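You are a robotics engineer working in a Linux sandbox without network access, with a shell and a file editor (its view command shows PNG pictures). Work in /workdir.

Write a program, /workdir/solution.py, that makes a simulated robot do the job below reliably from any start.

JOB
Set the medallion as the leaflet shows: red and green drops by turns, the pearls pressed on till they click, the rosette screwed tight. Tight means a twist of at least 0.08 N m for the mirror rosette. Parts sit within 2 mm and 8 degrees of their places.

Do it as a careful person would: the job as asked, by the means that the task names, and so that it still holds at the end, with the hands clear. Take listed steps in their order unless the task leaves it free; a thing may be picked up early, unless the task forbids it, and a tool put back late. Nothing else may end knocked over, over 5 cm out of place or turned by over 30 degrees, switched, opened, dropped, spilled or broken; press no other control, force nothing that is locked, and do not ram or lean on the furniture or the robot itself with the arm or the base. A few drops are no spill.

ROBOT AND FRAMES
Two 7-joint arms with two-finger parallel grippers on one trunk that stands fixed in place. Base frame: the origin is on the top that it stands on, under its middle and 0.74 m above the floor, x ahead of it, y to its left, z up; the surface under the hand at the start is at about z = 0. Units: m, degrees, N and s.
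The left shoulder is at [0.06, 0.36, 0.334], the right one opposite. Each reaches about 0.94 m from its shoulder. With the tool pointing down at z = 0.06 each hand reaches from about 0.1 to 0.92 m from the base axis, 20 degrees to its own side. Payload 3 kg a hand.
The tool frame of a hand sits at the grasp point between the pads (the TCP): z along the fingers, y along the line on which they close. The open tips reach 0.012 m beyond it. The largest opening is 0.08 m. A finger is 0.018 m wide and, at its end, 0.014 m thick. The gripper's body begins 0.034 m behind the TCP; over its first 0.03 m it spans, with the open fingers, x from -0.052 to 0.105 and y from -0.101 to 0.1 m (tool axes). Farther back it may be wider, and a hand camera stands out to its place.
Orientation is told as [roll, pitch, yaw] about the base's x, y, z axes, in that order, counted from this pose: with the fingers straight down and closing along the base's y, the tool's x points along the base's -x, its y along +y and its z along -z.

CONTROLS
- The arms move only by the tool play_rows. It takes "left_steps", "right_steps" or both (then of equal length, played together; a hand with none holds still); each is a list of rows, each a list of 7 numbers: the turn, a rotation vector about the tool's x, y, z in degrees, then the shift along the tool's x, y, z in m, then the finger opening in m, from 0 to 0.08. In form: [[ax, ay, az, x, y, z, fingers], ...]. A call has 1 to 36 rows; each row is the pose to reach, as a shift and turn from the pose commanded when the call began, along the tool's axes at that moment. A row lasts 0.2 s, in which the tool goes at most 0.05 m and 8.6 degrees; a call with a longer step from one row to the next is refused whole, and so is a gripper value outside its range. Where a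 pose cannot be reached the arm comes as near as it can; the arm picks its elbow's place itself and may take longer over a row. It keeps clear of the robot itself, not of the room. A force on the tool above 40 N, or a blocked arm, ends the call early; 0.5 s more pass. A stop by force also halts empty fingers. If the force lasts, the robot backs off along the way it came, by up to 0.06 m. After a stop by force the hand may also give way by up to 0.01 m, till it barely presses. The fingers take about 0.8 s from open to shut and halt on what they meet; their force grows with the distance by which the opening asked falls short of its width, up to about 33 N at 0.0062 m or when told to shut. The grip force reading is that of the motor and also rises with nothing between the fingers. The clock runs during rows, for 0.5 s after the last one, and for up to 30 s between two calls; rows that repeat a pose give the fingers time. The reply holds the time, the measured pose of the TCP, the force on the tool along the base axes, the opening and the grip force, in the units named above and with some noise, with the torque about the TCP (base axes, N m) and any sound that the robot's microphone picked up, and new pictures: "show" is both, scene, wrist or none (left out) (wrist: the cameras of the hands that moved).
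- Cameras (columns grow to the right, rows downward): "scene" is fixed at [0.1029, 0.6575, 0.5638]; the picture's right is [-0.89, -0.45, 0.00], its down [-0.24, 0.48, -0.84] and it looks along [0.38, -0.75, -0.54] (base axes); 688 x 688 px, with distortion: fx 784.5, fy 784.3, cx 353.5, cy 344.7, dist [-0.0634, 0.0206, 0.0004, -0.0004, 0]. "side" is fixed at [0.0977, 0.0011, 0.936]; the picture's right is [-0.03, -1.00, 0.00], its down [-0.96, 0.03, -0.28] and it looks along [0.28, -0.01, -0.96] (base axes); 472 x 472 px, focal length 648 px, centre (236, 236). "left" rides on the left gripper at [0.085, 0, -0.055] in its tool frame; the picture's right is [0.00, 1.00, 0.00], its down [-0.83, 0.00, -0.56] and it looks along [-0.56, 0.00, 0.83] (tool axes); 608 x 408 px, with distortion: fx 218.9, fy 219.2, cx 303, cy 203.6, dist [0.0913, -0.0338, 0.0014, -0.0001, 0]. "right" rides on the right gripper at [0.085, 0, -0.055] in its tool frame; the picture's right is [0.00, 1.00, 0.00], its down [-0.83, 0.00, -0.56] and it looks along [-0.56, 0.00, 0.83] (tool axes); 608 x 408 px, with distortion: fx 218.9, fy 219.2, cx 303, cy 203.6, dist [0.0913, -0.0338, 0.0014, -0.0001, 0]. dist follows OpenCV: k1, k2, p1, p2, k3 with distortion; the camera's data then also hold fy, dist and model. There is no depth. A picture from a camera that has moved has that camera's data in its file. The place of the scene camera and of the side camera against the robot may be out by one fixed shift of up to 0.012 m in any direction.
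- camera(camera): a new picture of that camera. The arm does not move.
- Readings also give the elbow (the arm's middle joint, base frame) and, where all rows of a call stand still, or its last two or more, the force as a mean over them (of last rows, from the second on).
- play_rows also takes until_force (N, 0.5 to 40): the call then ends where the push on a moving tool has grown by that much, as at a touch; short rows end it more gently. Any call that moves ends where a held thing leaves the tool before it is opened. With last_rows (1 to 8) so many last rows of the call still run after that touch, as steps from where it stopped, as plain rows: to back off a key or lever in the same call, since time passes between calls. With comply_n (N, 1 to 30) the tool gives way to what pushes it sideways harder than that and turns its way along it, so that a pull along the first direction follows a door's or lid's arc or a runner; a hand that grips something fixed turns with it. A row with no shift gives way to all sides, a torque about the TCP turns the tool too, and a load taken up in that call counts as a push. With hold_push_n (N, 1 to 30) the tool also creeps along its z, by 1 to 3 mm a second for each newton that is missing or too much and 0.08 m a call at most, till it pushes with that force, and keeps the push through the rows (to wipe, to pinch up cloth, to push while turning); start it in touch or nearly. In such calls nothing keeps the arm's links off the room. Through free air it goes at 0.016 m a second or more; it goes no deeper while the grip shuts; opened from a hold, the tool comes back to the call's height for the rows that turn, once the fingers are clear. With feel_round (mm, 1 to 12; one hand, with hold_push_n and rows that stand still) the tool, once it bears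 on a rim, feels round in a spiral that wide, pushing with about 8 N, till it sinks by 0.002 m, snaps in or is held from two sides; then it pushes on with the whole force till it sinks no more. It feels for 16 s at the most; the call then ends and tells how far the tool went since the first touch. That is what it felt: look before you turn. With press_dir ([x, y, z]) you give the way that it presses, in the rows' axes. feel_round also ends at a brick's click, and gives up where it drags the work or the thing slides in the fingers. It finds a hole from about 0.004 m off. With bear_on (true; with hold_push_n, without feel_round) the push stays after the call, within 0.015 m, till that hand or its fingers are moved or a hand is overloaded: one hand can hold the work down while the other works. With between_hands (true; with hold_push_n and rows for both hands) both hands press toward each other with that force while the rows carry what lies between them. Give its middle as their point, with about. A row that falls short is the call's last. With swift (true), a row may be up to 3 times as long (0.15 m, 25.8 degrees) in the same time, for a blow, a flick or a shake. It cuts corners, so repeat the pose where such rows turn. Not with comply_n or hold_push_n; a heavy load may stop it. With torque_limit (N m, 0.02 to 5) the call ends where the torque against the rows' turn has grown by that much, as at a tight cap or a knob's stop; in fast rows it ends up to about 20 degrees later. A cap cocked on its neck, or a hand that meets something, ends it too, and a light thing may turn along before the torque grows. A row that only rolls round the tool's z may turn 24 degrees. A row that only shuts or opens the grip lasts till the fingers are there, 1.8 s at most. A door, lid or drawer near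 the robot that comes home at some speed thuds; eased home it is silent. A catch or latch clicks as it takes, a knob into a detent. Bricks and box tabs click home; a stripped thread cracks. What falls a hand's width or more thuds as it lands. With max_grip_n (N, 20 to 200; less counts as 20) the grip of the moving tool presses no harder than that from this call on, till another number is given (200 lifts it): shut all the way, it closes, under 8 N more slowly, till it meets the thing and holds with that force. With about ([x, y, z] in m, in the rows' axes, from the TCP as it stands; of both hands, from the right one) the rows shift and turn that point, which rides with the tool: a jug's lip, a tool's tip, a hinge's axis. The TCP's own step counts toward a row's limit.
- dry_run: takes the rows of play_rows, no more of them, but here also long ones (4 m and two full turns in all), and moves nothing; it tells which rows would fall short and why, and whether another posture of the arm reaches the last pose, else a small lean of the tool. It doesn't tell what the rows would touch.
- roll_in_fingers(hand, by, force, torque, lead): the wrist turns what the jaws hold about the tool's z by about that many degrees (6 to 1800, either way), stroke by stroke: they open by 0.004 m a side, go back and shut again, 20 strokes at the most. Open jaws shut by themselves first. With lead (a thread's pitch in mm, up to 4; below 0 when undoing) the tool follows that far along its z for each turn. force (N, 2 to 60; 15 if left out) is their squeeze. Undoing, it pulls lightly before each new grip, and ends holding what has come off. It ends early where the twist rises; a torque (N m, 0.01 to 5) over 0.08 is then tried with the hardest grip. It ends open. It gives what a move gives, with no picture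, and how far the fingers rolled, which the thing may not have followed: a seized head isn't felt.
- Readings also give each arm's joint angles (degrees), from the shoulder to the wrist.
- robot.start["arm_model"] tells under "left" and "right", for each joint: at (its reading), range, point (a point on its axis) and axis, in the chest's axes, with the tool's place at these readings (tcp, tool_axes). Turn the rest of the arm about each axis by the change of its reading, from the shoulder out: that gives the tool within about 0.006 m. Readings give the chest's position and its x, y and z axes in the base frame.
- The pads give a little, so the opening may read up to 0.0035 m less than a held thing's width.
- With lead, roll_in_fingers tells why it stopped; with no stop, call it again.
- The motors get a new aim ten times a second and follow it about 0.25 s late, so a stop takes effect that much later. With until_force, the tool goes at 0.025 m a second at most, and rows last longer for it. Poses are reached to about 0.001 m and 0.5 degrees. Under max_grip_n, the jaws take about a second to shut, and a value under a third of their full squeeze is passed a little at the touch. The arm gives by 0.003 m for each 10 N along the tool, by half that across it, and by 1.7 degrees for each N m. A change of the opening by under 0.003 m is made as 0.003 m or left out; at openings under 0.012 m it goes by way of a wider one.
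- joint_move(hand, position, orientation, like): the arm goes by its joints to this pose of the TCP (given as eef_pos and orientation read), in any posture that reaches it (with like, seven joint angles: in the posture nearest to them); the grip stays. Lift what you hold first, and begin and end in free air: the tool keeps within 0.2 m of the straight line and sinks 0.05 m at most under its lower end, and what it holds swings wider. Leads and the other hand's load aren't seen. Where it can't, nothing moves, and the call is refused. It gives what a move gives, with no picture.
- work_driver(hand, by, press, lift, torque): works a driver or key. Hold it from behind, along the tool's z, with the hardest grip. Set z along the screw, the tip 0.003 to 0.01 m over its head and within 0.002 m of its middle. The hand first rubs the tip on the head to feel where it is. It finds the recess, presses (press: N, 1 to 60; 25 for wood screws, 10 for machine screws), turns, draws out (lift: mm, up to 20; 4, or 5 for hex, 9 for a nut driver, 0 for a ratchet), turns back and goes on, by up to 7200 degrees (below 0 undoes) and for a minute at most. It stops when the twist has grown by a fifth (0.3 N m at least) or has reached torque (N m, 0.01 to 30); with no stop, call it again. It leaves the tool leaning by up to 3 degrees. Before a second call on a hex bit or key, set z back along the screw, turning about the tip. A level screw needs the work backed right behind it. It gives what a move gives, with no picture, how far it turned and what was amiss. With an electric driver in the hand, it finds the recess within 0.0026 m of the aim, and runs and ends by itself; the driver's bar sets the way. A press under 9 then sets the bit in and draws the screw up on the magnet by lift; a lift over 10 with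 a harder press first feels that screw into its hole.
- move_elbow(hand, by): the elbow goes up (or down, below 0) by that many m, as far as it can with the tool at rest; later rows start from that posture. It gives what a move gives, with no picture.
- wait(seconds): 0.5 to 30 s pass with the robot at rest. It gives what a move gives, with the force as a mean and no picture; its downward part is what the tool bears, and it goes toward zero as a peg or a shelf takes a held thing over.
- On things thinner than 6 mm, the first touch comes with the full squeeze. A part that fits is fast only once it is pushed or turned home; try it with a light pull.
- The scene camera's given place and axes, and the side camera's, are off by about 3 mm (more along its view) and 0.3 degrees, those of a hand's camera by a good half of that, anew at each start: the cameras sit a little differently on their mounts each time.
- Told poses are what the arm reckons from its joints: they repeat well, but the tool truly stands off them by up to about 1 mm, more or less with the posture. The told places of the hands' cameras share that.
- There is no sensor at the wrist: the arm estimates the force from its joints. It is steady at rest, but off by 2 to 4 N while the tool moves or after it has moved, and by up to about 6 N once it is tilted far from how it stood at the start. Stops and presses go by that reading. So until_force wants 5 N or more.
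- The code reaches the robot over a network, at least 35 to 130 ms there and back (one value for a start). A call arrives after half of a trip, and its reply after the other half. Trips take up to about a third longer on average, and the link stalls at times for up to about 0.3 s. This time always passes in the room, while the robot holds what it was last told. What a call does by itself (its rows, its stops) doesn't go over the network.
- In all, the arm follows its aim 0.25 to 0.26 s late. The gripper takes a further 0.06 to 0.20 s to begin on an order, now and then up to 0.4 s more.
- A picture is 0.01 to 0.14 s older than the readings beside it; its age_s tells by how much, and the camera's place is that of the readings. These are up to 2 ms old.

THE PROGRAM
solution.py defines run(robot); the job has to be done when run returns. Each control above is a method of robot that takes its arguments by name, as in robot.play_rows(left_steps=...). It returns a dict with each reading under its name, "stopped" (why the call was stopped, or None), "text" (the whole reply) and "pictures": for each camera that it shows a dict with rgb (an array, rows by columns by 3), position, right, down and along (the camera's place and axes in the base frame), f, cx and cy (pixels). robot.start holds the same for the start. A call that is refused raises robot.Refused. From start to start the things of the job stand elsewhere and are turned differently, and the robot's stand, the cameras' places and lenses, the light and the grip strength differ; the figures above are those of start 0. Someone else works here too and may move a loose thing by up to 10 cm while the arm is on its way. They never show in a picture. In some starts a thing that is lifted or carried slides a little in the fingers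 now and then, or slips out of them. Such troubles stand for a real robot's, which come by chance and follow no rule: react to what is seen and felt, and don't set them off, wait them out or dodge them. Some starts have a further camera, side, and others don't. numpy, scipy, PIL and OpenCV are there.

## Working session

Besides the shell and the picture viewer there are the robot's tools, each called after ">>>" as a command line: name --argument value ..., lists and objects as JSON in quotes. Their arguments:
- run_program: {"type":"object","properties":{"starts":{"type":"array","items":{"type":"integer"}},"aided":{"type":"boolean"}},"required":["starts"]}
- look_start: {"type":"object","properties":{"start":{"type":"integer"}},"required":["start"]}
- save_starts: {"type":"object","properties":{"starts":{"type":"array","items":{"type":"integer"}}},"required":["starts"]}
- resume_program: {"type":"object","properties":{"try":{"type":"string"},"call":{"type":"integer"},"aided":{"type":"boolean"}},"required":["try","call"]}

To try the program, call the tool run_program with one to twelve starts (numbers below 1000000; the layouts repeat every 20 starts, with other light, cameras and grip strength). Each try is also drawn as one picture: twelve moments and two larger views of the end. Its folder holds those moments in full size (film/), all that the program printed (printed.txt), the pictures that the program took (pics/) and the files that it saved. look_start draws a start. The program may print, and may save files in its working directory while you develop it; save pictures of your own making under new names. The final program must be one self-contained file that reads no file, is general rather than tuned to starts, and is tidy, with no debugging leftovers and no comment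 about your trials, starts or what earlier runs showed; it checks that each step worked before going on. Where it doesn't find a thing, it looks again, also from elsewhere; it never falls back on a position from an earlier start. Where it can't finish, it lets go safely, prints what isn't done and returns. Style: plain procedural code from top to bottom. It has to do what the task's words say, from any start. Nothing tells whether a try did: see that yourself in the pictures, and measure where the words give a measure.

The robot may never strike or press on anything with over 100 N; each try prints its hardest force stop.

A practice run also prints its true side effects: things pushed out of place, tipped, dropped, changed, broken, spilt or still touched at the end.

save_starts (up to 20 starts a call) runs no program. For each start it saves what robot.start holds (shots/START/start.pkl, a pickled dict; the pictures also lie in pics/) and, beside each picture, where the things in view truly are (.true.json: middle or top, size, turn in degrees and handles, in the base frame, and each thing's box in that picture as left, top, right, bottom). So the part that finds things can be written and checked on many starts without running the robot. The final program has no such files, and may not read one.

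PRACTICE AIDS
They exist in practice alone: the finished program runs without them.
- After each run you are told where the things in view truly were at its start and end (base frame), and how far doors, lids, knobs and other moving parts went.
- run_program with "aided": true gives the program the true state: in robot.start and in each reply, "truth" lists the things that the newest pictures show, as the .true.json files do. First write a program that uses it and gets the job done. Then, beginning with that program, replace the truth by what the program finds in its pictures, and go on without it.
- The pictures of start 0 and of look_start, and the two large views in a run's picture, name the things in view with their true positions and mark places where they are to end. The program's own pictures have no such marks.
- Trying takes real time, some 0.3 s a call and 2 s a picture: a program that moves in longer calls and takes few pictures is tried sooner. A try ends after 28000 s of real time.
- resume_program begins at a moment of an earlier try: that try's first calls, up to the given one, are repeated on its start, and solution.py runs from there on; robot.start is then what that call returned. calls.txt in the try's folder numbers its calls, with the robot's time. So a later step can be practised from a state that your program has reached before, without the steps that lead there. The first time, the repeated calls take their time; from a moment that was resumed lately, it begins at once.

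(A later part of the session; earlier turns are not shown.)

```bash
cd /workdir && cat src/2_shapes.py src/5_sight.py src/6_parts.py
```

```text
# ---------------------------------------------------------------- the things of the job (sizes in mm)

def circle(radius, count=24):
    return radius * heading(np.arange(count) * 360 / count)[:, :2]


def drop_outline(grow=0.0):
    """A drop from above, anticlockwise, with its round end toward +x."""
    arc = (8.45 + grow) * heading(np.linspace(-105, 105, 11))[:, :2] + [5.5, 0]
    return np.vstack([arc, [[-14 - grow, 1.6 + 0.7 * grow], [-14 - grow, -1.6 - 0.7 * grow]]])


def stack(*layers):
    return np.vstack([np.column_stack([outline, np.full(len(outline), z)]) for outline, z in layers]) * MM


def along_line(a, b, step):
    count = int(np.linalg.norm(b - a) / step) + 1
    return a + (b - a) * ((np.arange(count) + 0.5) / count)[:, None]


def hidden_by(planes, points, directions):
    """Whether the rays from the points pass through the convex piece that the planes bound."""
    slope = directions @ planes[:, :3].T
    depth = points @ planes[:, :3].T + planes[:, 3] + 0.1 * MM
    reach = -depth / np.where(abs(slope) < 1e-9, 1e-9, slope)
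    enter = np.where(slope < 0, reach, 0).max(-1)
    return np.where(slope >= 0, reach, 1).min(-1) > np.maximum(enter, 0)


def make_shape(pieces, holds):
    """A part made of convex pieces, each a colour and its corners, with the lines (middle, direction) to grip it on."""
    rng = np.random.default_rng(0)
    shape = SimpleNamespace(colours=[colour for colour, _ in pieces], planes=[])
    skin, ridges = [], []
    for index, (_, corners) in enumerate(pieces):
        hull = ConvexHull(corners)
        triangles, normals = corners[hull.simplices], hull.equations[:, :3]
        shape.planes.append(np.unique(hull.equations.round(6), axis=0))
        areas = np.linalg.norm(np.cross(*(triangles[:, 1:] - triangles[:, :1]).swapaxes(0, 1)), axis=1) / 2
        faces = rng.choice(len(areas), int(areas.sum() / (0.25 * MM) ** 2), p=areas / areas.sum())
        points = np.einsum("ij,ijk->ik", rng.dirichlet([1, 1, 1], len(faces)), triangles[faces])
        skin.append(np.column_stack([points, normals[faces], np.full(len(faces), index)]))
        for face, corner in np.ndindex(len(areas), 3):
            other = hull.neighbors[face, corner]
            if other > face and normals[face] @ normals[other] < 0.9995:
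                a, b = np.delete(triangles[face], corner, 0)
                ridges += [[*point, *unit(b - a), *normals[face], *normals[other]] for point in along_line(a, b, 0.8 * MM)]
    skin = np.vstack(skin)
    outside = skin[:, :3] + 0.3 * MM * skin[:, 3:6]
    skin = skin[np.all([(outside @ planes[:, :3].T + planes[:, 3]).max(1) > 0 for planes in shape.planes], 0)]
    shape.skin, shape.ridges = skin[:, :3], np.array(ridges)
    shape.hull = np.vstack([corners for _, corners in pieces])
    shape.bottom = -shape.hull[:, 2].min()

    gap, picks = np.full(len(skin), np.inf), [0]
    while len(picks) < 400:
        gap = np.minimum(gap, np.linalg.norm(shape.skin - shape.skin[picks[-1]], axis=1))
        picks.append(gap.argmax())
    shape.spots, shape.normals, shape.piece = skin[picks, :3], skin[picks, 3:6], skin[picks, 6].astype(int)
    shape.spot_area = len(skin) * 0.25 ** 2 / len(picks)
    shape.in_sight = np.array([~np.any([hidden_by(planes, shape.spots, way) for planes in shape.planes], 0)
                               for way in DIRECTIONS])
    shape.hold_middles = np.array([middle for middle, _ in holds]) * MM
    shape.hold_lines = unit([direction for _, direction in holds])
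    return shape


def drop_shape(colour):
    girdle = drop_outline(-0.4)
    cup = stack((drop_outline(-0.9), -6.5), (drop_outline(), -5.5), (drop_outline(), 0.5))
    gem = stack((girdle, 0.5), (girdle, 3.0), (girdle * 0.55 + [1.0, 0], 6.5))
    holds = [((5.5, 0, 1), (0, 1, 0)), ((0, 0, -0.5), (1, 0, 0)), ((2, 0, 0), UP)]
    return make_shape([("gold", cup), (colour, gem)], holds)


def pearl_shape():
    ball = stack(*[(circle(np.sqrt(62 - z * z), 18), z) for z in (-5.7, -4, -2, 0, 2, 4, 5.7, 7, 7.8)])
    return make_shape([("white", ball)], [((0, 0, 0), way) for way in DIRECTIONS if abs(way[2]) < 0.7] + [((0, 0, 1), UP)])


def rosette_shape():
    pieces = [("gold", stack((circle(9), -12), (circle(9), 0))), ("gold", stack((circle(18.3), 0), (circle(18.3), 10))),
              ("mirror", stack((circle(15.8), 10), (circle(15), 11.7)))]
    return make_shape(pieces, [((0, 0, 5.5), heading(a)) for a in range(0, 180, 5)] + [((0, 0, 0), UP)])


def frame_relief():
    """The frame's upper side; the origin is on the middle of the gold plate and +x points at a pin."""
    spots = lattice(*[np.arange(-73, 73, 0.6)] * 2)
    spots = spots[np.hypot(*spots.T) < 73]
    radius = np.hypot(*spots.T)
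    heights = np.interp(radius, [62, 66, 73], [0, -3, -9])
    near_pin = heading(wrap(6 * bearing(spots)) / 6)[:, :2] * radius[:, None]
    near_seat = heading(wrap(6 * (bearing(spots) - 30)) / 6)[:, :2] * radius[:, None] - [SEAT_RADIUS / MM, 0]
    outer, inner = [ConvexHull(drop_outline(grow)).equations for grow in (2.1, 0.6)]
    inside = [(near_seat @ sides[:, :2].T + sides[:, 2]).max(1) < 0 for sides in (outer, inner)]
    heights[inside[0] & ~inside[1]] = 4
    heights[(np.hypot(near_pin[:, 0] - PIN_RADIUS / MM, near_pin[:, 1]) < 1.2) | (radius < 2.2)] = 8
    return np.column_stack([spots, heights]) * MM


def spread_directions(count):
    z = 1 - (2 * np.arange(count) + 1) / count
    return heading(137.508 * np.arange(count)) * np.sqrt(1 - z * z)[:, None] + UP * z[:, None]


BOARD_TOP, PLATE_TOP = 0.010, 0.034
BOARD_CORNERS = stack(([(120, 240), (-120, 240), (-120, -240), (120, -240)], 10))
BOARD_PINS = stack(([(67, -131), (0, -136), (-70, -201), (-85, -56), (-5, 129), (-6, 194), (-71, 194)], 17.5))
SEAT_RADIUS, PIN_RADIUS, PEARL_RADIUS = 0.029, 0.053, 0.00775
DIRECTIONS = spread_directions(200)
SHAPES = {"red": drop_shape("red"), "green": drop_shape("green"), "pearl": pearl_shape(), "rosette": rosette_shape()}
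FRAME_RELIEF = frame_relief()


# ---------------------------------------------------------------- pictures

def make_view(hand):
    """The newest picture of a hand's camera, with maps of how surely (-1 to 1) each pixel has each colour."""
    picture = S.reply["pictures"][hand]
    view = SimpleNamespace(hand=hand, lens=picture, tool=measured(hand), opening=S.reply[hand + "_width"])
    view.rgb = cv2.GaussianBlur(picture["rgb"].astype(np.float32), (0, 0), 0.7)
    red, green, blue = np.log(view.rgb + 6).transpose(2, 0, 1)
    u, v = red - green, blue - green
    lead = {"gold": np.minimum(-v - 0.85 * u - 0.31, u + 0.12), "red": u + 0.6 * v - 0.33,
            "green": np.minimum(-u - 0.06, -u - 0.35 * v - 0.15), "felt": np.minimum(v - 0.05, u + 0.4),
            "white": np.minimum(0.22 - np.hypot(u - 0.06, v + 0.1), 0.03)}
    view.colour = {name: np.clip(lead[name] / 0.1, -1, 1) for name in lead}
    view.colour["mirror"] = np.where(np.maximum.reduce([lead[name] for name in ("gold", "red", "green", "felt")]) > 0, -0.3, 0.2).astype(np.float32)
    view.yellow = view.rgb[..., :2].min(2) - view.rgb[..., 2]
    place_camera(view)
    return view


def place_camera(view):
    R, mount = view.tool[1], S.mount[view.hand]
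    view.place = np.asarray(view.lens["position"]) + R @ mount[:3]
    view.axes = turn(R @ np.degrees(mount[3:])) @ np.stack([view.lens[k] for k in ("right", "down", "along")], 1)


def pixels(view, points):
    x, y, z = np.moveaxis(((points - view.place) @ view.axes).astype(np.float32), -1, 0)
    z = np.maximum(z, 0.01)
    x, y = x / z, y / z
    k1, k2, p1, p2 = map(float, view.lens["dist"][:4])
    r2 = np.minimum(x * x + y * y, 3.0)
    stretch = 1 + r2 * (k1 + k2 * r2)
    column = float(view.lens["f"]) * (x * stretch + 2 * p1 * x * y + p2 * (r2 + 2 * x * x)) + float(view.lens["cx"])
    row = float(view.lens["fy"]) * (y * stretch + p1 * (r2 + 2 * y * y) + 2 * p2 * x * y) + float(view.lens["cy"])
    return np.stack([column, row], -1)


def sample(image, where):
    """The image's values at these pixels; zero outside it."""
    flat = where.reshape(-1, 2).astype(np.float32)
    padded = np.vstack([flat, np.zeros((512 - len(flat) % 512, 2), np.float32)]).reshape(-1, 512, 2)
    values = cv2.remap(image, padded, None, cv2.INTER_LINEAR).reshape(-1, *image.shape[2:])
    return values[:len(flat)].reshape(where.shape[:-1] + image.shape[2:])


def open_pixels(view):
    """1 where the camera sees past the hand and what it holds."""
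    mask = np.zeros(view.rgb.shape[:2], np.float32)
    mask[4:385, 4:-4] = 1
    for side in (1, -1):
        for low, high in (((-10, 0, -8), (10, 15.5, 13)), ((-11, 2, -34), (12, 27, -8))):
            corners = (lattice(*zip(low, high)) * MM + [0, view.opening / 2, 0]) * [1, side, 1]
            outline = cv2.convexHull(pixels(view, placed(corners, *view.tool)))
            cv2.fillConvexPoly(mask, np.rint(outline).astype(np.int32), 0)
    return mask


def frame_pixels(view):
    """1 where the camera sees the frame."""
    mask = np.zeros(view.rgb.shape[:2], np.float32)
    if S.frame is not None:
        rim = pixels(view, S.frame.p + stack((circle(74), -10), (circle(67), 3)))
        cv2.fillConvexPoly(mask, np.rint(cv2.convexHull(rim)).astype(np.int32), 1)
    return mask


def in_sight(view, points, heights, start=3 * MM):
    """Which of the points no finger and nothing on the map hides."""
    steps = start + np.arange(20) ** 1.5 * MM
    rays = points[..., None, :] + unit(view.place - points)[..., None, :] * steps[:, None]
    return (headroom(heights, rays) > -0.5 * MM) & (sample(open_pixels(view), pixels(view, points)) > 0.99)


# ---------------------------------------------------------------- fitting outlines to edges

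EDGE_STEPS = np.arange(-7, 7.1, 0.5)


def edge_profiles(view, image, points, tangents, signed=False):
    """Look across an outline for edges.

    Gives, for each point, by how many pixels it crosses the outline as it moves by a metre along x, y and z,
    and how much of an edge lies at each step across.
    """
    here = pixels(view, points)
    across = unit(pixels(view, points + tangents * MM) - here)[:, ::-1] * [-1, 1]
    rates = np.stack([np.sum((pixels(view, points + step) - here) * across, 1) for step in np.eye(3) * MM], 1) / MM
    spots = here[:, None] + across[:, None] * EDGE_STEPS[:, None]
    before, after = [sample(image, spots + across[:, None] * side) for side in (-0.7, 0.7)]
    rise = np.maximum(after - before, 0) if signed else np.linalg.norm(after - before, axis=-1)
    strength = rise / np.hypot(rise.max(1, keepdims=True), 0.06 * sample(view.rgb, here).mean(1, keepdims=True) + 1)
    peaks = (strength >= np.roll(strength, 1, 1)) & (strength >= np.roll(strength, -1, 1))
    crest = cv2.dilate(peaks.astype(np.float32), np.ones((1, 3))) if len(points) else peaks
    return rates, strength ** 2 * crest


def settle_on_edges(slopes, profiles, freedom, window=3.0, expected=0.0):
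    """The change of the unknowns that brings the outline onto the edges, and how well it then fits (0 to 1).

    freedom is how far each unknown may well be from the change that is expected.
    """
    change, stiffness = np.zeros(slopes.shape[1]), 1 / np.asarray(freedom) ** 2
    for width in np.geomspace(window, 0.8, 14):
        weights = profiles * np.exp(-0.5 * ((EDGE_STEPS - (slopes @ change)[:, None]) / width) ** 2)
        mass = weights.sum(1)
        trust = slopes.T * (mass / (mass + 0.3))
        change = np.linalg.solve(trust @ slopes + np.diag(stiffness),
                                 trust @ (weights @ EDGE_STEPS / (mass + 1e-9)) + stiffness * expected)
    return change, np.sum(mass / (mass + 0.3)) / max(len(mass), 1)


def body_slopes(rates, points, middle):
    return np.hstack([rates, np.cross(points - middle, rates)])


def nudge(body, change):
    body.p, body.R = body.p + change[:3], turn(np.degrees(change[3:6])) @ body.R


def part_outline(view, kind, p, R):
    """Points and tangents of the outlines that a part's pieces show to the camera."""
    if kind == "pearl":
        way = unit(view.place - p)
        sideways = turn(swing(UP, way)) @ heading(np.arange(0, 360, 6.0)).T
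        dip = PEARL_RADIUS / np.linalg.norm(view.place - p)
        return p + PEARL_RADIUS * (sideways.T * np.sqrt(1 - dip ** 2) + way * dip), np.cross(way, sideways.T)
    shape = SHAPES[kind]
    points, tangents, normal, other = np.hsplit(shape.ridges, 4)
    ways = unit((view.place - p) @ R - points)
    keep = np.flatnonzero(np.sum(normal * ways, 1) * np.sum(other * ways, 1) < 0)
    keep = keep[~np.any([hidden_by(planes, points[keep], ways[keep]) for planes in shape.planes], 0)]
    return placed(points[keep], p, R), tangents[keep] @ R.T


# ---------------------------------------------------------------- the frame

def frame_edges(view, heights):
    """The rims of the teal discs, the dark seats and the set pearls that the camera sees, with the gold on their right."""
    points, tangents = [], []
    for seat in S.seats:
        if seat.filled and seat.kind == "pearl":
            rim, ways = part_outline(view, "pearl", *seat_pose(seat))
            points, tangents = points + list(rim[::2]), tangents + list(ways[::2])
        elif not seat.filled and seat.kind != "rosette":
            sunk = seat.kind != "pearl"
            outline = stack((drop_outline(0.7), 1.3) if sunk else (circle(5.5), 1.0))
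            outline = placed(outline + [seat.radius, 0, 0], S.frame.p, S.frame.R @ turn(UP * seat.angle))
            for a, b in zip(outline, np.roll(outline, -1, 0)):
                wall_hides_floor = sunk and np.cross(b - a, view.place - a)[2] < 0
                side = along_line(a, b, 1.5 * MM) + UP * 1.3 * MM * wall_hides_floor
                points, tangents = points + list(side), tangents + [unit(b - a)] * len(side)
    points, tangents = np.array(points), np.array(tangents)
    keep = in_sight(view, points, heights)
    return points[keep], tangents[keep]


def fit_frame(views, calibrate=False):
    """Bring the frame onto its edges in the pictures. Gives how well it fits.

    With calibrate, pictures from all round also tell how their camera sits on its mount.
    """
    hand = views[0].hand
    for window in (4, 4, 1.5, 1.5):
        slopes, profiles, heights = [], [], room_map()
        if S.held is not None:
            raise_points(heights, placed(SHAPES[S.held.kind].skin, *held_pose()))
        for view in views:
            points, tangents = frame_edges(view, heights)
            rates, profile = edge_profiles(view, view.yellow, points, tangents, signed=True)
            by_mount = -body_slopes(rates, points, view.place).reshape(-1, 2, 3) @ view.tool[1]
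            slopes.append(np.hstack([body_slopes(rates, points, S.frame.p), by_mount.reshape(-1, 6)]))
            profiles.append(profile)
        freedom = [0.01, 0.01, 1e-6 if calibrate else 0.002, 1e-6, 1e-6, 0.1]
        freedom += [0.003] * 3 + [0.005] * 3 if calibrate else [1e-7] * 6
        expected = np.concatenate([[0, 0, PLATE_TOP - S.frame.p[2], 0, 0, 0], -S.mount[hand] * calibrate])
        change, quality = settle_on_edges(np.vstack(slopes), np.vstack(profiles), freedom, window, expected)
        nudge(S.frame, change)
        S.mount[hand] = S.mount[hand] + change[6:]
        for view in views:
            place_camera(view)
    return quality


# ---------------------------------------------------------------- how a part lies

FREE_FIT = [0.005, 0.005, 0.005, 0.2, 0.2, 0.2]
LEVEL_FIT = [0.005, 0.005, 0.0002, 1e-6, 1e-6, 0.2]


def colour_score(views, kind, places, axes, count=400):
    """For each pose: the area (mm2) of the part that has the right colour in the pictures, less the area that hasn't."""
    shape = SHAPES[kind]
    points, total = placed(shape.spots[:count], places, axes), 0
    for view in views:
        way = np.einsum("ni,nij->nj", unit(view.place - places), axes)
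        weight = np.maximum(way @ shape.normals[:count].T, 0) * shape.in_sight[(way @ DIRECTIONS.T).argmax(1), :count]
        where = pixels(view, points)
        for index, colour in enumerate(shape.colours):
            mine = shape.piece[:count] == index
            total = total + np.sum(weight[:, mine] * sample(view.colour[colour], where[:, mine]), 1)
    return total * shape.spot_area * 400 / count / len(views)


def search_by_colour(views, kind, near):
    """A few well-fitting poses of a drop or the rosette about a place, the best first."""
    axes = Rotation.random(2400, rng=S.rng).as_matrix()
    axes[:400] = turn(UP * S.rng.uniform(0, 360, (400, 1)))
    places = near + S.rng.normal(0, 2.5 * MM, (len(axes), 3))
    scores = colour_score(views, kind, places, axes, 100)
    for keep, count, step in [(60, 100, 1), (50, 100, 1), (40, 100, 0.8), (30, 100, 0.6), (20, 200, 0.5), (16, 200, 0.4),
                              (12, 200, 0.3), (8, 400, 0.25), (6, 400, 0.2), (4, 400, 0.15), (4, 400, 0.1)]:
        best = np.argsort(-scores)[:keep]
        if keep in (50, 30, 16):
            places[best[-4:]], axes[best[-4:]] = places[best[:4]], axes[best[:4]] @ turn(UP * 180)
        jolts = S.rng.normal(0, step, (keep, 24, 6)) * (np.arange(24) > 0)[:, None]
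        places = (places[best, None] + jolts[..., :3] * 2 * MM).reshape(-1, 3)
        axes = turn(jolts[..., 3:].reshape(-1, 3) * 16) @ np.repeat(axes[best], 24, 0)
        scores = colour_score(views, kind, places, axes, count)
        best = scores.reshape(keep, 24).argmax(1) + 24 * np.arange(keep)
        places, axes, scores = places[best], axes[best], scores[best]
    return [SimpleNamespace(kind=kind, p=places[k], R=axes[k], area=scores[k]) for k in np.argsort(-scores)]


def fit_outline(views, part, heights, freedom):
    """Move the part till its outline lies on the edges in the pictures. Gives how well it fits."""
    moved = np.zeros(6)
    for window in (2.5, 1.5, 1.2):
        slopes, profiles = [], []
        for view in views:
            points, tangents = part_outline(view, part.kind, part.p, part.R)
            keep = in_sight(view, points, heights)
            rates, profile = edge_profiles(view, view.rgb, points[keep], tangents[keep])
            slopes.append(body_slopes(rates, points[keep], part.p))
            profiles.append(profile)
        change, quality = settle_on_edges(np.vstack(slopes), np.vstack(profiles), freedom, window, -moved)
        nudge(part, change)
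        moved += change
    return quality


def rate_pose(views, part, heights, freedom):
    """Fit the pose to the edges; then rate it by edges, by colours and by whether it rests on anything."""
    part.fit = fit_outline(views, part, heights, freedom)
    part.area = colour_score(views, part.kind, part.p[None], part.R[None])[0]
    gap = headroom(heights, placed(SHAPES[part.kind].spots, part.p, part.R))
    part.rating = part.area / 300 + part.fit - 0.04 * np.clip(abs(gap) / MM - 1.5, 0, 5)
    return part


def identify(views, near):
    """The drop or rosette that the pictures show about this place, or None."""
    heights, support = ground_map(), support_map()
    for view in views:
        view.colour["gold"][frame_pixels(view) > 0] = np.minimum(view.colour["gold"], 0)[frame_pixels(view) > 0]
    guesses = [guess for kind in ("red", "green", "rosette") for guess in search_by_colour(views, kind, near)]
    best = max(guesses, key=lambda guess: guess.area)
    guesses += search_by_colour(views, best.kind, np.append(best.p[:2], near[2]))
    poses = []
    for guess in sorted(guesses, key=lambda guess: -guess.area)[:6]:
        if guess.R[2, 2] > 0.8:
            p = np.append(guess.p[:2], support[map_cells(guess.p)] + SHAPES[guess.kind].bottom)
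            level = SimpleNamespace(kind=guess.kind, p=p, R=turn(UP * bearing(guess.R[:, 0])))
            poses.append(rate_pose(views, level, heights, LEVEL_FIT))
            level.rating += 0.1
        poses.append(rate_pose(views, guess, heights, FREE_FIT))
    best = max(poses, key=lambda pose: pose.rating)
    return best if best.area > 50 else None


def about(view, places, offsets):
    """The pixels at these offsets (mm), square to the line of sight, from each of the places."""
    way = unit(view.place - places)
    first = unit(np.cross(way, view.axes[:, 0]))
    return pixels(view, places[:, None] + MM * (offsets[:, :1] * first[:, None] + offsets[:, 1:] * np.cross(way, first)[:, None]))


def edge_along(view, curves, axis):
    """How much (-1 to 1) the picture's edges run along these curves of pixels."""
    if not hasattr(view, "grain"):
        across, down = [cv2.Sobel(view.rgb, -1, *order) / 8 for order in ((1, 0), (0, 1))]
        xx, xy, yy = (across * across).mean(2), (across * down).mean(2), (down * down).mean(2)
        floor = (0.008 * cv2.GaussianBlur(view.rgb.mean(2), (0, 0), 3) + 0.3) ** 2
        view.grain = np.dstack([xx - yy, 2 * xy]) / (xx + yy + floor)[..., None] * open_pixels(view)[..., None]
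    tx, ty = np.moveaxis(unit(np.gradient(curves, axis=axis)), -1, 0)
    grain = sample(view.grain, curves)
    return grain[..., 0] * (ty * ty - tx * tx) - grain[..., 1] * 2 * tx * ty


def ring_score(view, places, count=32):
    """How much the picture shows the round rim of a pearl at each of the places (at most 1)."""
    return edge_along(view, about(view, places, circle(PEARL_RADIUS / MM, count)), 1).mean(1)


def pearl_score(views, places, weights):
    """How much the pictures show a round, white, glinting thing at each of the places (at most 1)."""
    totals = np.zeros((4, len(places)))
    for view, weight in zip(views, weights):
        near = weight > 0
        light = np.log(view.rgb.mean(2) + 6)
        inside = about(view, places[near], np.vstack([circle(1.2, 3), circle(3.2, 8), circle(5.3, 13)]))
        shine = sample(light, inside)
        glint = shine.max(1) - sample(light, about(view, places[near], circle(7.4, 24))).max(1)
        white = sample(view.colour["white"], inside).mean(1)
        bright = shine.mean(1) - np.percentile(light, 80)
        totals[:, near] += weight[near] * np.array([ring_score(view, places[near], 24), np.minimum(glint, 0.3), white, bright])
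    ring, glint, white, bright = totals / (np.sum(weights, 0) + 0.05)
    return np.maximum(ring + 0.1, 0) * np.maximum(glint + 0.02, 0) * 3 * (white > 0) * (bright > -0.9)


def search_pearl(views, near):
    places = near + lattice(np.arange(-12, 12.1, 1), np.arange(-12, 12.1, 1), [0]) * MM
    places[:, 2] = support_map()[map_cells(places)] + 6 * MM
    scores = pearl_score(views, places, np.ones((len(views), len(places))))
    places = places[scores.argmax()] + lattice(*[np.arange(-2, 2.1, 0.5)] * 2, [-1.5, -0.75, 0, 0.75, 1.5]) * MM
    rings = np.mean([ring_score(view, places) for view in views], 0)
    pearl = SimpleNamespace(kind="pearl", p=places[rings.argmax()], R=np.eye(3), score=scores.max(), ring=rings.max())
    fit_outline(views, pearl, ground_map(), [2 * MM] * 3 + [1e-6] * 3)
    return pearl if pearl.score > 0.15 and pearl.ring > 0.28 else None


def hole_direction(views, p):
    """Where a pearl's hole points, by its dark mouth and by the flat round it, and how plainly that shows."""
    holes, evidence = spread_directions(800), 0
    for view in views:
        way = unit(view.place - p)
        facing = holes @ way
        light = np.log(view.rgb.mean(2) + 6)
        outward, sideways = unit(holes - facing[:, None] * way), unit(np.cross(way, holes))
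        mouth = p + holes * 5 * MM
        around = np.stack([mouth + 3.3 * MM * (a * sideways + b * np.cross(holes, sideways)) for a, b in circle(1, 8)])
        dark = np.sort(sample(light, pixels(view, around)), 0)[1] - sample(light, pixels(view, mouth))
        evidence = evidence + np.clip(2 * facing - 0.6, 0, 1) * np.clip(dark * 3 - 0.4, -0.5, 1.5)

        slant = np.arcsin(abs(facing))
        cut = PEARL_RADIUS * np.cos(np.maximum(np.radians(42) - slant, 0))
        along = np.arange(-4, 4.1)[:, None, None] * MM
        chord = p + outward * cut[:, None] + sideways * along
        arc = p + outward * np.sqrt(PEARL_RADIUS ** 2 - along ** 2) + sideways * along
        gain = edge_along(view, pixels(view, chord), 0).mean(0) - edge_along(view, pixels(view, arc), 0).mean(0)
        evidence = evidence + np.clip((PEARL_RADIUS - cut) / MM - 0.4, 0, 1) * (gain - 0.15)
    return holes[evidence.argmax()], evidence.max()
```

```bash
cd /workdir && cat src/7_survey.py src/8_grasp.py
```

```text
# ---------------------------------------------------------------- the table from above

MAP_GRID = lattice(*map(np.arange, MAP_SHAPE)).reshape(*MAP_SHAPE, 2) * MM + MAP_CORNER


def view_weight(view, points):
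    """How well the picture shows each of the points: best from straight above, not at all behind the frame."""
    way, where = unit(view.place - points), pixels(view, points)
    shown = (sample(open_pixels(view), where) > 0.99) & (way @ view.axes[:, 2] < -0.5)
    return shown * ((sample(frame_pixels(view), where) == 0) | (points[..., 2] >= PLATE_TOP - MM)) * way[..., 2] ** 10


def overhead(views, colours, heights):
    """Maps of how surely things at these heights have each of the colours; -2 where no picture tells."""
    points = np.dstack([MAP_GRID, np.broadcast_to(heights, MAP_SHAPE)])
    totals, weights = dict.fromkeys(colours, 0), 1e-12
    for view in views:
        where, weight = pixels(view, points), view_weight(view, points)
        weights = weights + weight
        for colour in colours:
            totals[colour] = totals[colour] + weight * (sample(view.colour[colour], where) + 2)
    return [(totals[colour] / weights - 2).astype(np.float32) for colour in colours]


def cleaned(mask, operation, size):
    return cv2.morphologyEx(mask.astype(np.uint8), operation, cv2.getStructuringElement(cv2.MORPH_ELLIPSE, (size, size)))


def blobs(mask):
    """The cells of each patch of the mask, the largest first."""
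    count, labels, stats, _ = cv2.connectedComponentsWithStats(mask.astype(np.uint8))
    found = []
    for label in 1 + np.argsort(-stats[1:, 4]):
        left, top, width, height, _ = stats[label]
        rows, columns = np.nonzero(labels[top:top + height, left:left + width] == label)
        found.append((rows + top, columns + left))
    return found


def find_frame(views):
    """The frame, roughly: a gold disc with six dark seats. None if the pictures show none."""
    gold, = overhead(views, ["gold"], PLATE_TOP)
    offsets = lattice(np.arange(-80, 81), np.arange(-80, 81)).reshape(161, 161, 2)
    radius = np.linalg.norm(offsets, axis=2)
    best = 0.3, None
    for yaw in range(-30, 30, 3):
        from_seat = heading(wrap(6 * (bearing(offsets) - yaw - 30)) / 6)[..., :2] * radius[..., None] - [34, 0]
        from_spoke = heading(wrap(6 * (bearing(offsets) - yaw)) / 6)[..., :2] * radius[..., None] - [38, 0]
        pattern = sum(sign * area / area.sum() for sign, area in [
            (2, (radius > 46) & (radius < 60)), (-2, (radius > 67) & (radius < 80)),
            (1, np.linalg.norm(from_spoke, axis=2) < 6), (-1, np.linalg.norm(from_seat, axis=2) < 6)])
        scores = cv2.filter2D(gold, -1, pattern.astype(np.float32)) / 6
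        if scores.max() > best[0]:
            place = MAP_GRID.reshape(-1, 2)[scores.argmax()]
            best = scores.max(), SimpleNamespace(p=np.append(place, PLATE_TOP), R=turn(UP * yaw))
    return best[1]


def find_board(views):
    """The board, by its felt."""
    felt, = overhead(views, ["felt"], BOARD_TOP)
    cells = blobs(cleaned(felt > 0, cv2.MORPH_OPEN, 9))[0]
    middle, _, angle = cv2.minAreaRect(MAP_GRID[cells].astype(np.float32))
    return SimpleNamespace(p=np.array([*middle, 0.0]), R=turn(UP * wrap(4 * angle) / 4))


def leaflet_points(foot, yaw, along, up):
    """Points on the leaflet, which leans back by 30 degrees; foot is on its lower edge."""
    slope = heading(yaw) * 0.5 + UP * 0.866
    return foot + along[..., None] * heading(yaw + 90) + up[..., None] * slope


def find_leaflet(views):
    """The middle of the leaflet's lower edge and its yaw: where its print is alike in all the pictures."""
    middle = S.board.p
    prints = [cv2.GaussianBlur(np.dstack([np.log(view.rgb[..., 2] + 6), view.colour["gold"] * 0.3, open_pixels(view)]), (0, 0), 1.5)
              for view in views]
    spots = lattice(np.arange(-0.15, 0.151, 0.006), np.arange(0.01, 0.13, 0.006)).T

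    def unlikeness(x, yaw):
        points = leaflet_points(np.array([x, middle[1], 0]), yaw, *spots)
        seen = np.array([sample(image, pixels(view, points)) for view, image in zip(views, prints)])
        weight = seen[..., 2:] > 0.999
        values = seen[..., :2] - np.sum(seen[..., :2] * weight, 1, keepdims=True) / (weight.sum(1, keepdims=True) + 1)
        common = np.sum(values * weight, 0) / np.maximum(weight.sum(0), 1)
        return np.sum((values - common) ** 2 * weight) / np.sum(values ** 2 * weight * (weight.sum(0) > 1))

    x, yaw = min(lattice(middle[0] + np.arange(0.12, 0.27, 0.004), np.arange(-12, 13, 2)), key=lambda a: unlikeness(*a))
    x, yaw = min(lattice(x + np.arange(-4, 5) * MM, yaw + np.arange(-2, 2.1, 0.4)), key=lambda a: unlikeness(*a))
    along = np.arange(-0.4, 0.4, MM)
    points = leaflet_points(np.array([x, middle[1], 0]), yaw, along[:, None], np.arange(0.01, 0.06, 0.002)[None])
    weights = np.array([view_weight(view, points) ** 0.3 for view in views])
    blue = np.array([sample(view.rgb, pixels(view, points))[..., 2] for view in views])
    shade = np.log(6 + np.sum(blue * weights, 0) / (weights.sum(0) + 1e-9))
    steps = np.clip(shade[4:] - shade[:-4], -0.2, 0.2).mean(1)
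    shift = along[212 + np.argmax(steps[:-420] - steps[420:])]
    return np.array([x, middle[1], 0]) + shift * heading(yaw + 90), yaw


def map_fixtures(views):
    """Put the board, the leaflet and all else that is not a part on the map."""
    S.board = find_board(views)
    S.level = np.zeros(MAP_SHAPE, np.float32)
    raise_outline(S.level, placed(BOARD_CORNERS, S.board.p, S.board.R), BOARD_TOP)

    foot, yaw = find_leaflet(views)
    behind, along = np.moveaxis((MAP_GRID - foot[:2]) @ turn(UP * yaw)[:2, :2], -1, 0)
    S.leaflet = np.where(abs(along) < 0.213, np.clip((behind + MM) * 1.732, 0, 0.28), 0).astype(np.float32)
    S.leaflet[behind > 0.21] = 0.28

    red, green = overhead(views, ["red", "green"], 5 * MM)
    strange = ((red > 0) | (green > 0) | (red == -2)) & (S.level == 0) & (S.leaflet == 0) & (abs(MAP_GRID[..., 0] - 0.4) < 0.25)
    outlines = cv2.findContours(cleaned(strange, cv2.MORPH_CLOSE, 7), cv2.RETR_EXTERNAL, cv2.CHAIN_APPROX_SIMPLE)[0]
    large = cv2.drawContours(np.zeros(MAP_SHAPE, np.uint8), [o for o in outlines if cv2.contourArea(o) > 1500], -1, 1, cv2.FILLED)
    depth = cv2.distanceTransform(cleaned(large, cv2.MORPH_CLOSE, 41), cv2.DIST_L2, 3) * MM
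    S.clutter = np.minimum(0.015 + 1.5 * depth, 0.07) * (depth > 0)
    S.fixtures = np.maximum.reduce([S.level, S.leaflet, S.clutter])
    for pin in placed(BOARD_PINS, S.board.p, S.board.R):
        raise_outline(S.fixtures, pin[:2] + circle(2.5 * MM), pin[2])


def support_map():
    """Heights of the level places on which a part may lie."""
    return np.where(np.linalg.norm(MAP_GRID - S.frame.p[:2], axis=2) < 0.068, PLATE_TOP, S.level)


def coloured_spots(views):
    """Places of the patches that may be a drop or the rosette."""
    support = support_map()
    red, green, gold = overhead(views, ["red", "green", "gold"], support + 9 * MM)
    free = (S.leaflet < 0.04) & (S.clutter == 0) & (abs(MAP_GRID[..., 0] - 0.38) < 0.26)
    spots, taken = [], np.zeros(MAP_SHAPE, bool)
    for mask in (red > 0, green > 0, None):
        if mask is None:
            mask = (np.maximum.reduce([red, green, gold]) > 0) & (support < PLATE_TOP) & (cleaned(taken, cv2.MORPH_DILATE, 19) == 0)
            mask = cleaned(mask, cv2.MORPH_CLOSE, 7)
        for cells in blobs(cleaned(mask & free, cv2.MORPH_OPEN, 3)):
            if (130 if support[cells].max() == PLATE_TOP else 60) < len(cells[0]) < 2000:
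                taken[cells] = True
                spots.append(np.append(MAP_GRID[cells].mean(0), np.median(support[cells]) + 8 * MM))
    return spots


def round_spots(views):
    """Places that show a pearl's rim, the likeliest first."""
    support = support_map()
    places = lattice(np.arange(0.1, 0.66, 1.5 * MM), np.arange(-0.5, 0.5, 1.5 * MM), [0])
    places[:, 2] = support[map_cells(places)] + 6 * MM
    places = places[np.maximum(S.leaflet, S.clutter)[map_cells(places)] == 0]
    weights = np.array([view_weight(view, places) ** 0.4 for view in views])
    scores, spots = pearl_score(views, places, weights * (weights > 0.25)), []
    while scores.max() > 0.04 and len(spots) < 12:
        spots.append((places[scores.argmax()], scores.max()))
        scores[np.linalg.norm(places - spots[-1][0], axis=1) < 14 * MM] = 0
    return spots


# ---------------------------------------------------------------- choosing grips

TILTS = lattice([0, -12, 12, -24, 24, 35, 45], [0, -10, 10, -20, 20])
SETTING_TILTS = lattice(np.arange(-25, 46, 5), [0, -7, 7, -15, 15])


def roomiest(options, heights, reachable):
    """The best of the options (arrays p, R, opening, width, cost) at which the hand has room and that is in reach."""
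    maps = [(widened(heights, margin * MM), saving) for margin, saving in ((0, 20), (1, 4), (2, 1.3), (3, 0.4), (5, 0.3))]
    order, costs = np.argsort(options.cost), np.full(len(options.cost), np.inf)
    for first in range(0, len(order), 300):
        batch = order[first:first + 300]
        if options.cost[batch[0]] > min(np.sort(costs)[:20].max(), costs.min() + 2, 15):
            break
        costs[batch] = options.cost[batch] + 26
        for grown, saving in maps:
            p, R = options.p[batch], options.R[batch]
            points = placed(hand_points(options.opening[batch]), p, R)
            room = np.minimum.reduce([headroom(grown, points), headroom(grown, points - 0.02 * R[:, None, :, 2]),
                                      headroom(grown, placed(hand_points(options.width[batch]), p, R))])
            batch = batch[room > 0.4 * MM]
            costs[batch] -= saving
    for _ in range(6):
        best = costs.argmin()
        if costs[best] > 15:
            return None
        choice = SimpleNamespace(**{name: values[best] for name, values in vars(options).items()})
        choice.cost = costs[best]
        if reachable(choice):
            return choice
        costs[np.einsum("ij,nij->n", choice.R, options.R) > 2.9] = np.inf
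    return None


def map_about(part):
    """The map without the part, lowered if the part is seen to lie lower than the map allows."""
    corners = placed(SHAPES[part.kind].hull, part.p, part.R)
    lowest = corners[corners[:, 2].argmin()]
    return room_map(part) + np.clip(lowest[2] - support_map()[map_cells(lowest)], -2 * MM, 0)


def backed_off(pose, distance=0.03):
    return pose.p - distance * pose.R[:, 2], pose.R


def hand_for(part_pose, in_hand):
    """The hand's pose that puts what it holds at this pose."""
    R = part_pose[1] @ np.swapaxes(in_hand[1], -1, -2)
    return part_pose[0] - np.einsum("...ij,...j->...i", R, in_hand[0]), R


def setting_grip(part):
    """A grip from straight above with which an upright part can go to an open seat, or None."""
    shape, yaw = SHAPES[part.kind], bearing(part.R[:, 0])
    seats = [seat for seat in S.seats if seat.kind == part.kind and not seat.filled]
    if part.R[2, 2] < 0.999 or part.doubtful or not seats:
        return None
    drop = part.kind in ("red", "green")
    aside, depths = ([0, -2, 2], [8, 9.5]) if part.kind == "pearl" else ([0], [10])
    yaws, x, z, gap, seat = lattice([yaw, yaw + 180] if drop else np.arange(0, 360, 5), aside, depths, [5, 3], range(len(seats) if drop else 1)).T
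    R = tool_axes(yaws)
    p = part.p + part.R @ shape.hold_middles[0] - (x[:, None] * R[..., 0] + z[:, None] * R[..., 2]) * MM
    width = np.full(len(p), np.ptp(shape.hull[:, 1]))
    cost = strain(S.hand, p, R) + abs(x) / 4 + (z - depths[0]) / 3 + (5 - gap) / 8
    ends = np.array([seat_pose(seats[int(k)])[0] for k in seat]) + 0.02 * UP
    end_axes = tool_axes(yaws - yaw + [bearing(seat_pose(seats[int(k)])[1][:, 0]) for k in seat])
    cost += strain(S.hand, ends, end_axes) * drop
    options = SimpleNamespace(p=p, R=R, width=width, opening=width + 2 * gap * MM, cost=cost, end=ends, end_axes=end_axes,
                              seat=[seats[int(k)] for k in seat])
    return roomiest(options, map_about(part), lambda grip: in_reach((grip.p, grip.R), *[(grip.end, grip.end_axes)] * drop))


def uprighting(kind, axes_in_hand):
    """For each way of holding a part: the hand's pitch and roll that set it down most nearly upright, and their cost."""
    axes = tool_axes(0, *SETTING_TILTS.T) @ axes_in_hand[:, None]
    tilt = angle_between(axes[..., 2], UP)
    cost = np.interp(tilt, [0, 15, 35, 180], [0, 0.2, 2, 9]) + (abs(SETTING_TILTS) / [120, 40]).sum(1)
    if kind in ("red", "green"):
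        cost += 6 * np.maximum(abs(axes[..., 2, 0]) - 0.4, 0)
    return SETTING_TILTS[cost.argmin(1)], cost.min(1)


def extent(points, mask):
    """The least and the greatest y of the points that the mask picks."""
    return np.stack([np.where(mask, points[..., 1], 1).min(-1), np.where(mask, points[..., 1], -1).max(-1)], -1)


def moving_grip(part):
    """Any grip with which the part can be taken elsewhere, best one that lets it be set upright; or None.

    As the jaws shut they turn the part till the line that it is held on runs from pad to pad.
    """
    shape = SHAPES[part.kind]
    yaws, tilt = lattice(np.arange(0, 360, 5), range(len(TILTS))).T
    tilt = TILTS[tilt.astype(int)]
    R = tool_axes(yaws, *tilt.T)
    lines = shape.hold_lines @ part.R.T
    hold = (abs(R[..., 1] @ lines.T) + 0.15 * (np.arange(len(lines)) == 0) * (len(lines) < 5)).argmax(1)
    line = lines[hold] * np.sign(np.sum(lines[hold] * R[..., 1], 1))[:, None]
    askew = angle_between(line, R[..., 1])
    loose = R.swapaxes(1, 2) @ part.R
    gripped = R.swapaxes(1, 2) @ turn(swing(line, R[..., 1])) @ part.R
    setting_tilt, cost = uprighting(part.kind, gripped)
    cost += (askew / 20) ** 2 + (abs(tilt) / [120, 30]).sum(1) + (abs(shape.hold_lines[hold, 2]) > 0.99)

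    edges = (shape.ridges[:, :3] - shape.hold_middles[hold, None]).astype(np.float32)
    before, after = [edges @ axes.swapaxes(1, 2).astype(np.float32) for axes in (loose, gripped)]
    width = np.ptp(after[..., 1], axis=1)
    downward = -tool_axes(0, *setting_tilt.T)[:, 2]
    part_depth = np.einsum("nj,nkj->nk", downward, after).max(1)
    tip_depth = np.einsum("nj,nkj->nk", downward, hand_points(width)[:, HAND_SKIN[:, 2] > 0.011]).max(1)
    middles = part.p + shape.hold_middles[hold] @ part.R.T
    options = []
    for x, z in lattice([0, -2.5, 2.5, -5, 5], [3, 5, 6.5, 8, 9.5]) * MM:
        between = abs(before[..., 0] + x) < 10.5 * MM
        span = extent(before, between)
        on_pads = extent(after, (abs(after[..., 0] + x) < 7.5 * MM) & (after[..., 2] + z < 10.5 * MM))
        missed = np.diff(span - extent(before, between & (before[..., 2] + z < 11 * MM)))[:, 0] + width - np.diff(on_pads)[:, 0]
        inside = np.array([x, 0, z])
        p = middles - np.einsum("nij,nj->ni", R, inside - np.outer(span.sum(1), [0, 0.5, 0]))
        fall = np.maximum(tip_depth + MM - part_depth - downward @ inside, 0)
        total = cost + strain(S.hand, p, R) + (x / 0.005) ** 2 + max(z - 0.007, 0) / 0.004 + (fall / 3 + missed * 2) / MM
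        place = inside - np.einsum("nij,nj->ni", gripped, shape.hold_middles[hold])
        options += [(p, R, width, np.diff(span)[:, 0] + 2 * gap, total + extra, place, gripped) for gap, extra in ((0.004, 0), (0.002, 0.5))]
    names = "p", "R", "width", "opening", "cost", "part_place", "part_axes"
    options = SimpleNamespace(**{name: np.concatenate(values) for name, values in zip(names, zip(*options))})
    options.seat = [None] * len(options.p)
    return roomiest(options, map_about(part), lambda grip: in_reach((grip.p, grip.R)))


def spare_pose(part):
    """A pose for the hand that sets the held part down on free felt, as upright as may be; or None."""
    tilt = uprighting(part.kind, part.in_hand[1][None])[0][0]
    heights = room_map()
    space = cv2.distanceTransform((abs(heights - BOARD_TOP) < MM).astype(np.uint8), cv2.DIST_L2, 5)[::6, ::6] * MM
    spots = MAP_GRID[::6, ::6].reshape(-1, 2)
    worth = np.minimum(space.ravel(), 0.045) / 0.008 - np.maximum(spots[:, 0] - S.board.p[0] - 0.03, 0) / 0.04
    worth -= abs(np.linalg.norm(spots - SHOULDER[S.hand], axis=1) - 0.45) / 0.15 + np.linalg.norm(spots - part.p[:2], axis=1) / 0.5
    best = np.argsort(-worth * (space.ravel() > 0.012) + 99 * (space.ravel() <= 0.012))[:120:4]
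    n, yaws = lattice(best, np.arange(0, 360, 15)).T
    n, R = n.astype(int), tool_axes(yaws, *tilt)
    width = np.full(len(n), S.reply[S.hand + "_width"])
    lowest = min(placed(placed(SHAPES[part.kind].hull, *part.in_hand), np.zeros(3), R[0])[:, 2].min(),
                 (hand_points(width[0] + 8 * MM) @ R[0, 2]).min() - MM)
    p = np.column_stack([spots[n] - (R @ part.in_hand[0])[:, :2], np.full(len(n), BOARD_TOP - lowest)])
    cost = worth.max() - worth[n] + strain(S.hand, p, R)
    seats = [seat for seat in S.seats if seat.kind == part.kind and not seat.filled]
    if seats and part.kind in ("red", "green"):
        cost += angle_between((R @ part.in_hand[1])[..., 0], seat_pose(seats[0])[1][:, 0]) / 200
    options = SimpleNamespace(p=p, R=R, width=width, opening=width + 8 * MM, cost=cost)
    return roomiest(options, heights, lambda pose: in_reach((pose.p, pose.R)))
```

```bash
cd /workdir && ls runs/009_start40 && head -12 runs/009_start40/calls.txt | cut -c1-200; head -12 runs/009_start40/out.txt | cut -c1-400; echo; head -8 runs/009_start45/out.txt | cut -c1-400; cat dev/env.py dev/sheet2.py
```

```text
calls.txt
film
film.png
log.pkl
out.txt
pics
printed.txt
solution.py
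1 2.5 s play_rows
2 3.3 s play_rows
3 4.2 s joint_move
4 7.9 s play_rows
5 9.5 s play_rows
6 11.2 s play_rows
7 12.8 s play_rows
8 17.5 s play_rows
9 20.5 s play_rows
10 23.5 s play_rows
11 26.5 s play_rows
12 34.0 s play_rows
      >> 1 play_rows the left wrist leant on something, up to 58 N / stops so far: 1 / stopped in row 10 (left hand): the arm was blocked; the commanded pose is now the measured one
      >> 2 play_rows the left wrist leant on something, up to 24 N / stops so far: 2 / stopped in row 2 (left hand): the arm was blocked (hand on something outside); the commanded pose is now the measured one
      >> 3 joint_move the left wrist leant on something, up to 22 N / stops so far: 3 / stopped (left hand): the arm was blocked; the commanded pose is now the measured one
      >> 4 play_rows the left wrist leant on something, up to 6 N / stops so far: 3
      >> 5 play_rows stops so far: 3
      >> 6 play_rows stops so far: 3
      >> 7 play_rows stops so far: 3
      >> 8 play_rows stops so far: 3
      >> 9 play_rows stops so far: 3
      >> 10 play_rows stops so far: 3
      >> 11 play_rows stops so far: 3
      >> 12 play_rows stops so far: 3

survey [ 0.4 -0.   0. ] [('red', [392.0, -244.0, 17.0], 0, 1.0), ('red', [396.0, 87.0, 16.0], 0, 1.0), ('red', [221.0, 146.0, 6.0], 0, 1.0), ('green', [465.0, 87.0, 16.0], 0, 1.0), ('green', [492.0, -163.0, 6.0], 0, 1.0), ('green', [373.0, -323.0, 6.0], 0, 1.0), ('rosette', [469.0, -228.0, 22.0], 0, 1.0), ('pearl', [399.0, 172.0, 16.0], 0, 0.98), ('pearl', [360.0, -146.0, 16.0], 0, 0.96), ('pearl'
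== 55.6 left red [396.4  87.2  16.1]
  seen red [396.   86.7  16.4] tilt 0.0 yaw -3.3489097517648223 185.92400782985774
  plan True 0.26 [401.5  86.3  27.4] [  0.    0.  176.7] 0.026807420031723816
  grip [0.4 0.6 0.4] width 0.0149 0.016807420031723818
    in hand [-5.8  0.4 10.7] moved [0.1 0.4 0. ] [-0.  -0.   4.8] 0.63
    in hand [-5.9 -0.  10.7] moved [-0.1 -0.4 -0. ] [-0.  -0.  -5.1] 0.72
  frame 0.84 [-0.4 -0.5 -0.1] 0.2601533418355866
import sys,glob,time
sys.path.insert(0,'/workdir/dev')
import sheet2 as sh
import os
for _f in sorted(glob.glob('/workdir/src/*.py')): exec(compile(open(_f).read(),_f,'exec'))
np.set_printoptions(precision=2,suppress=True,linewidth=170)
def mk(c,r):
    S.reply=r; return make_view(c)
def fresh():
    S.mount={h:np.zeros(6) for h in SIDE}; S.held=None; S.frame=None; S.seats=leaflet_seats(); S.parts=[]; S.fixtures=np.zeros(MAP_SHAPE,np.float32)
def crop(view,c,half,res,pts=(),gam=0.75):
    d=unit(c-view.place); a=unit(np.cross(d,UP+[1e-3,0,0])); b=np.cross(d,a); t=np.arange(-half,half+res/2,res)
    X=c+t[None,:,None]*a+t[:,None,None]*b
    im=cv2.remap(view.lens['rgb'],pixels(view,X),None,cv2.INTER_CUBIC); im=np.ascontiguousarray(((im/255.)**gam*255).astype(np.uint8))
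    for P,col in pts:
        if len(P)==0: continue
        w=P-view.place; w=view.place+w*(np.linalg.norm(c-view.place)/(w@d))[:,None]-c
        for u,v in zip((w@a+half)/res,(w@b+half)/res): cv2.circle(im,(int(u*16),int(v*16)),10,col,-1,cv2.LINE_AA,4)
    return im
import pickle
S.rng=np.random.default_rng(0)
def setup(run):
    fresh(); S.mount=pickle.load(open('/workdir/dev/cal.pkl','rb'))[run]
    fr=[np.array(t['centre']) for t in sh.things(run) if 'frame' in t['name']][0]*[1,1,0]+UP*PLATE_TOP
    S.frame=SimpleNamespace(p=fr,R=np.eye(3)); S.fixtures[235:476,int((fr[1]+0.36)/MM):int((fr[1]+0.84)/MM)]=0.01
    S.level=S.fixtures.copy(); D={}
    for i,tag,c,p,r in sh.pics(run):
        if tag.startswith('part '): D.setdefault(tag,[]).append((c,r))
    for tag,L in D.items():
        _,k,c,y,t=tag.split(); yield k,np.array(eval(c)),float(y),float(t),[mk(*a) for a in L]
def over(v,q,half=0.025,res=0.00025): return crop(v,q.p,half,res,[(part_outline(v,q.kind,q.p,q.R)[0][::2],(255,0,255))])
R8=['008_start20','008_start21','008_start29','008_start34','008_start37']
def setup8(run):
    fresh(); P=sh.pics(run); V=[mk(c,r) for i,tag,c,p,r in P if tag=='survey']
    S.frame=find_frame(V)
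    for h in SIDE: fit_frame([mk(c,r) for i,tag,c,p,r in P if tag=='calib' and c==h],True)
    for v in V: place_camera(v)
    return V
import pickle,sys,cv2,numpy as np,glob
sys.path.insert(0,'/workdir/dev')
from sheet import grid,lab,save,proj,ray,plane,facing,tri,ticks
def load(run):
    L=pickle.load(open(f'/workdir/runs/{run}/log.pkl','rb'))
    for tag,n,kw,r in L:
        for c,p in (r.get('pictures') or {}).items():
            if p['rgb'].ndim<3: p['rgb']=cv2.imdecode(p['rgb'],1)
    return L
def pics(run):
    return [(i,tag,c,p,r) for i,(tag,n,kw,r) in enumerate(load(run)) for c,p in (r.get('pictures') or {}).items()]
def parts(run):
    D={}
    for i,tag,c,p,r in pics(run):
        if tag.startswith('part '): D.setdefault(tag,[]).append(p)
    out=[]
    for tag,ps in D.items():
        _,k,c,y,t=tag.split(); out.append((k,np.array(eval(c)),float(y),float(t),ps))
    return out
RUNS=sorted([r.split('/')[-1] for r in glob.glob('/workdir/runs/00[67]_*')],key=lambda r:int(r.split('start')[1]))
def things(run):
    T={}
    for tag,n,kw,r in pickle.load(open(f'/workdir/runs/{run}/log.pkl','rb'))[:(30 if run[:3]=='008' else 8)]:
        for t in r.get('truth',[]): T.setdefault((t['name'],tuple(t['centre'])),t)
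    return list(T.values())
```

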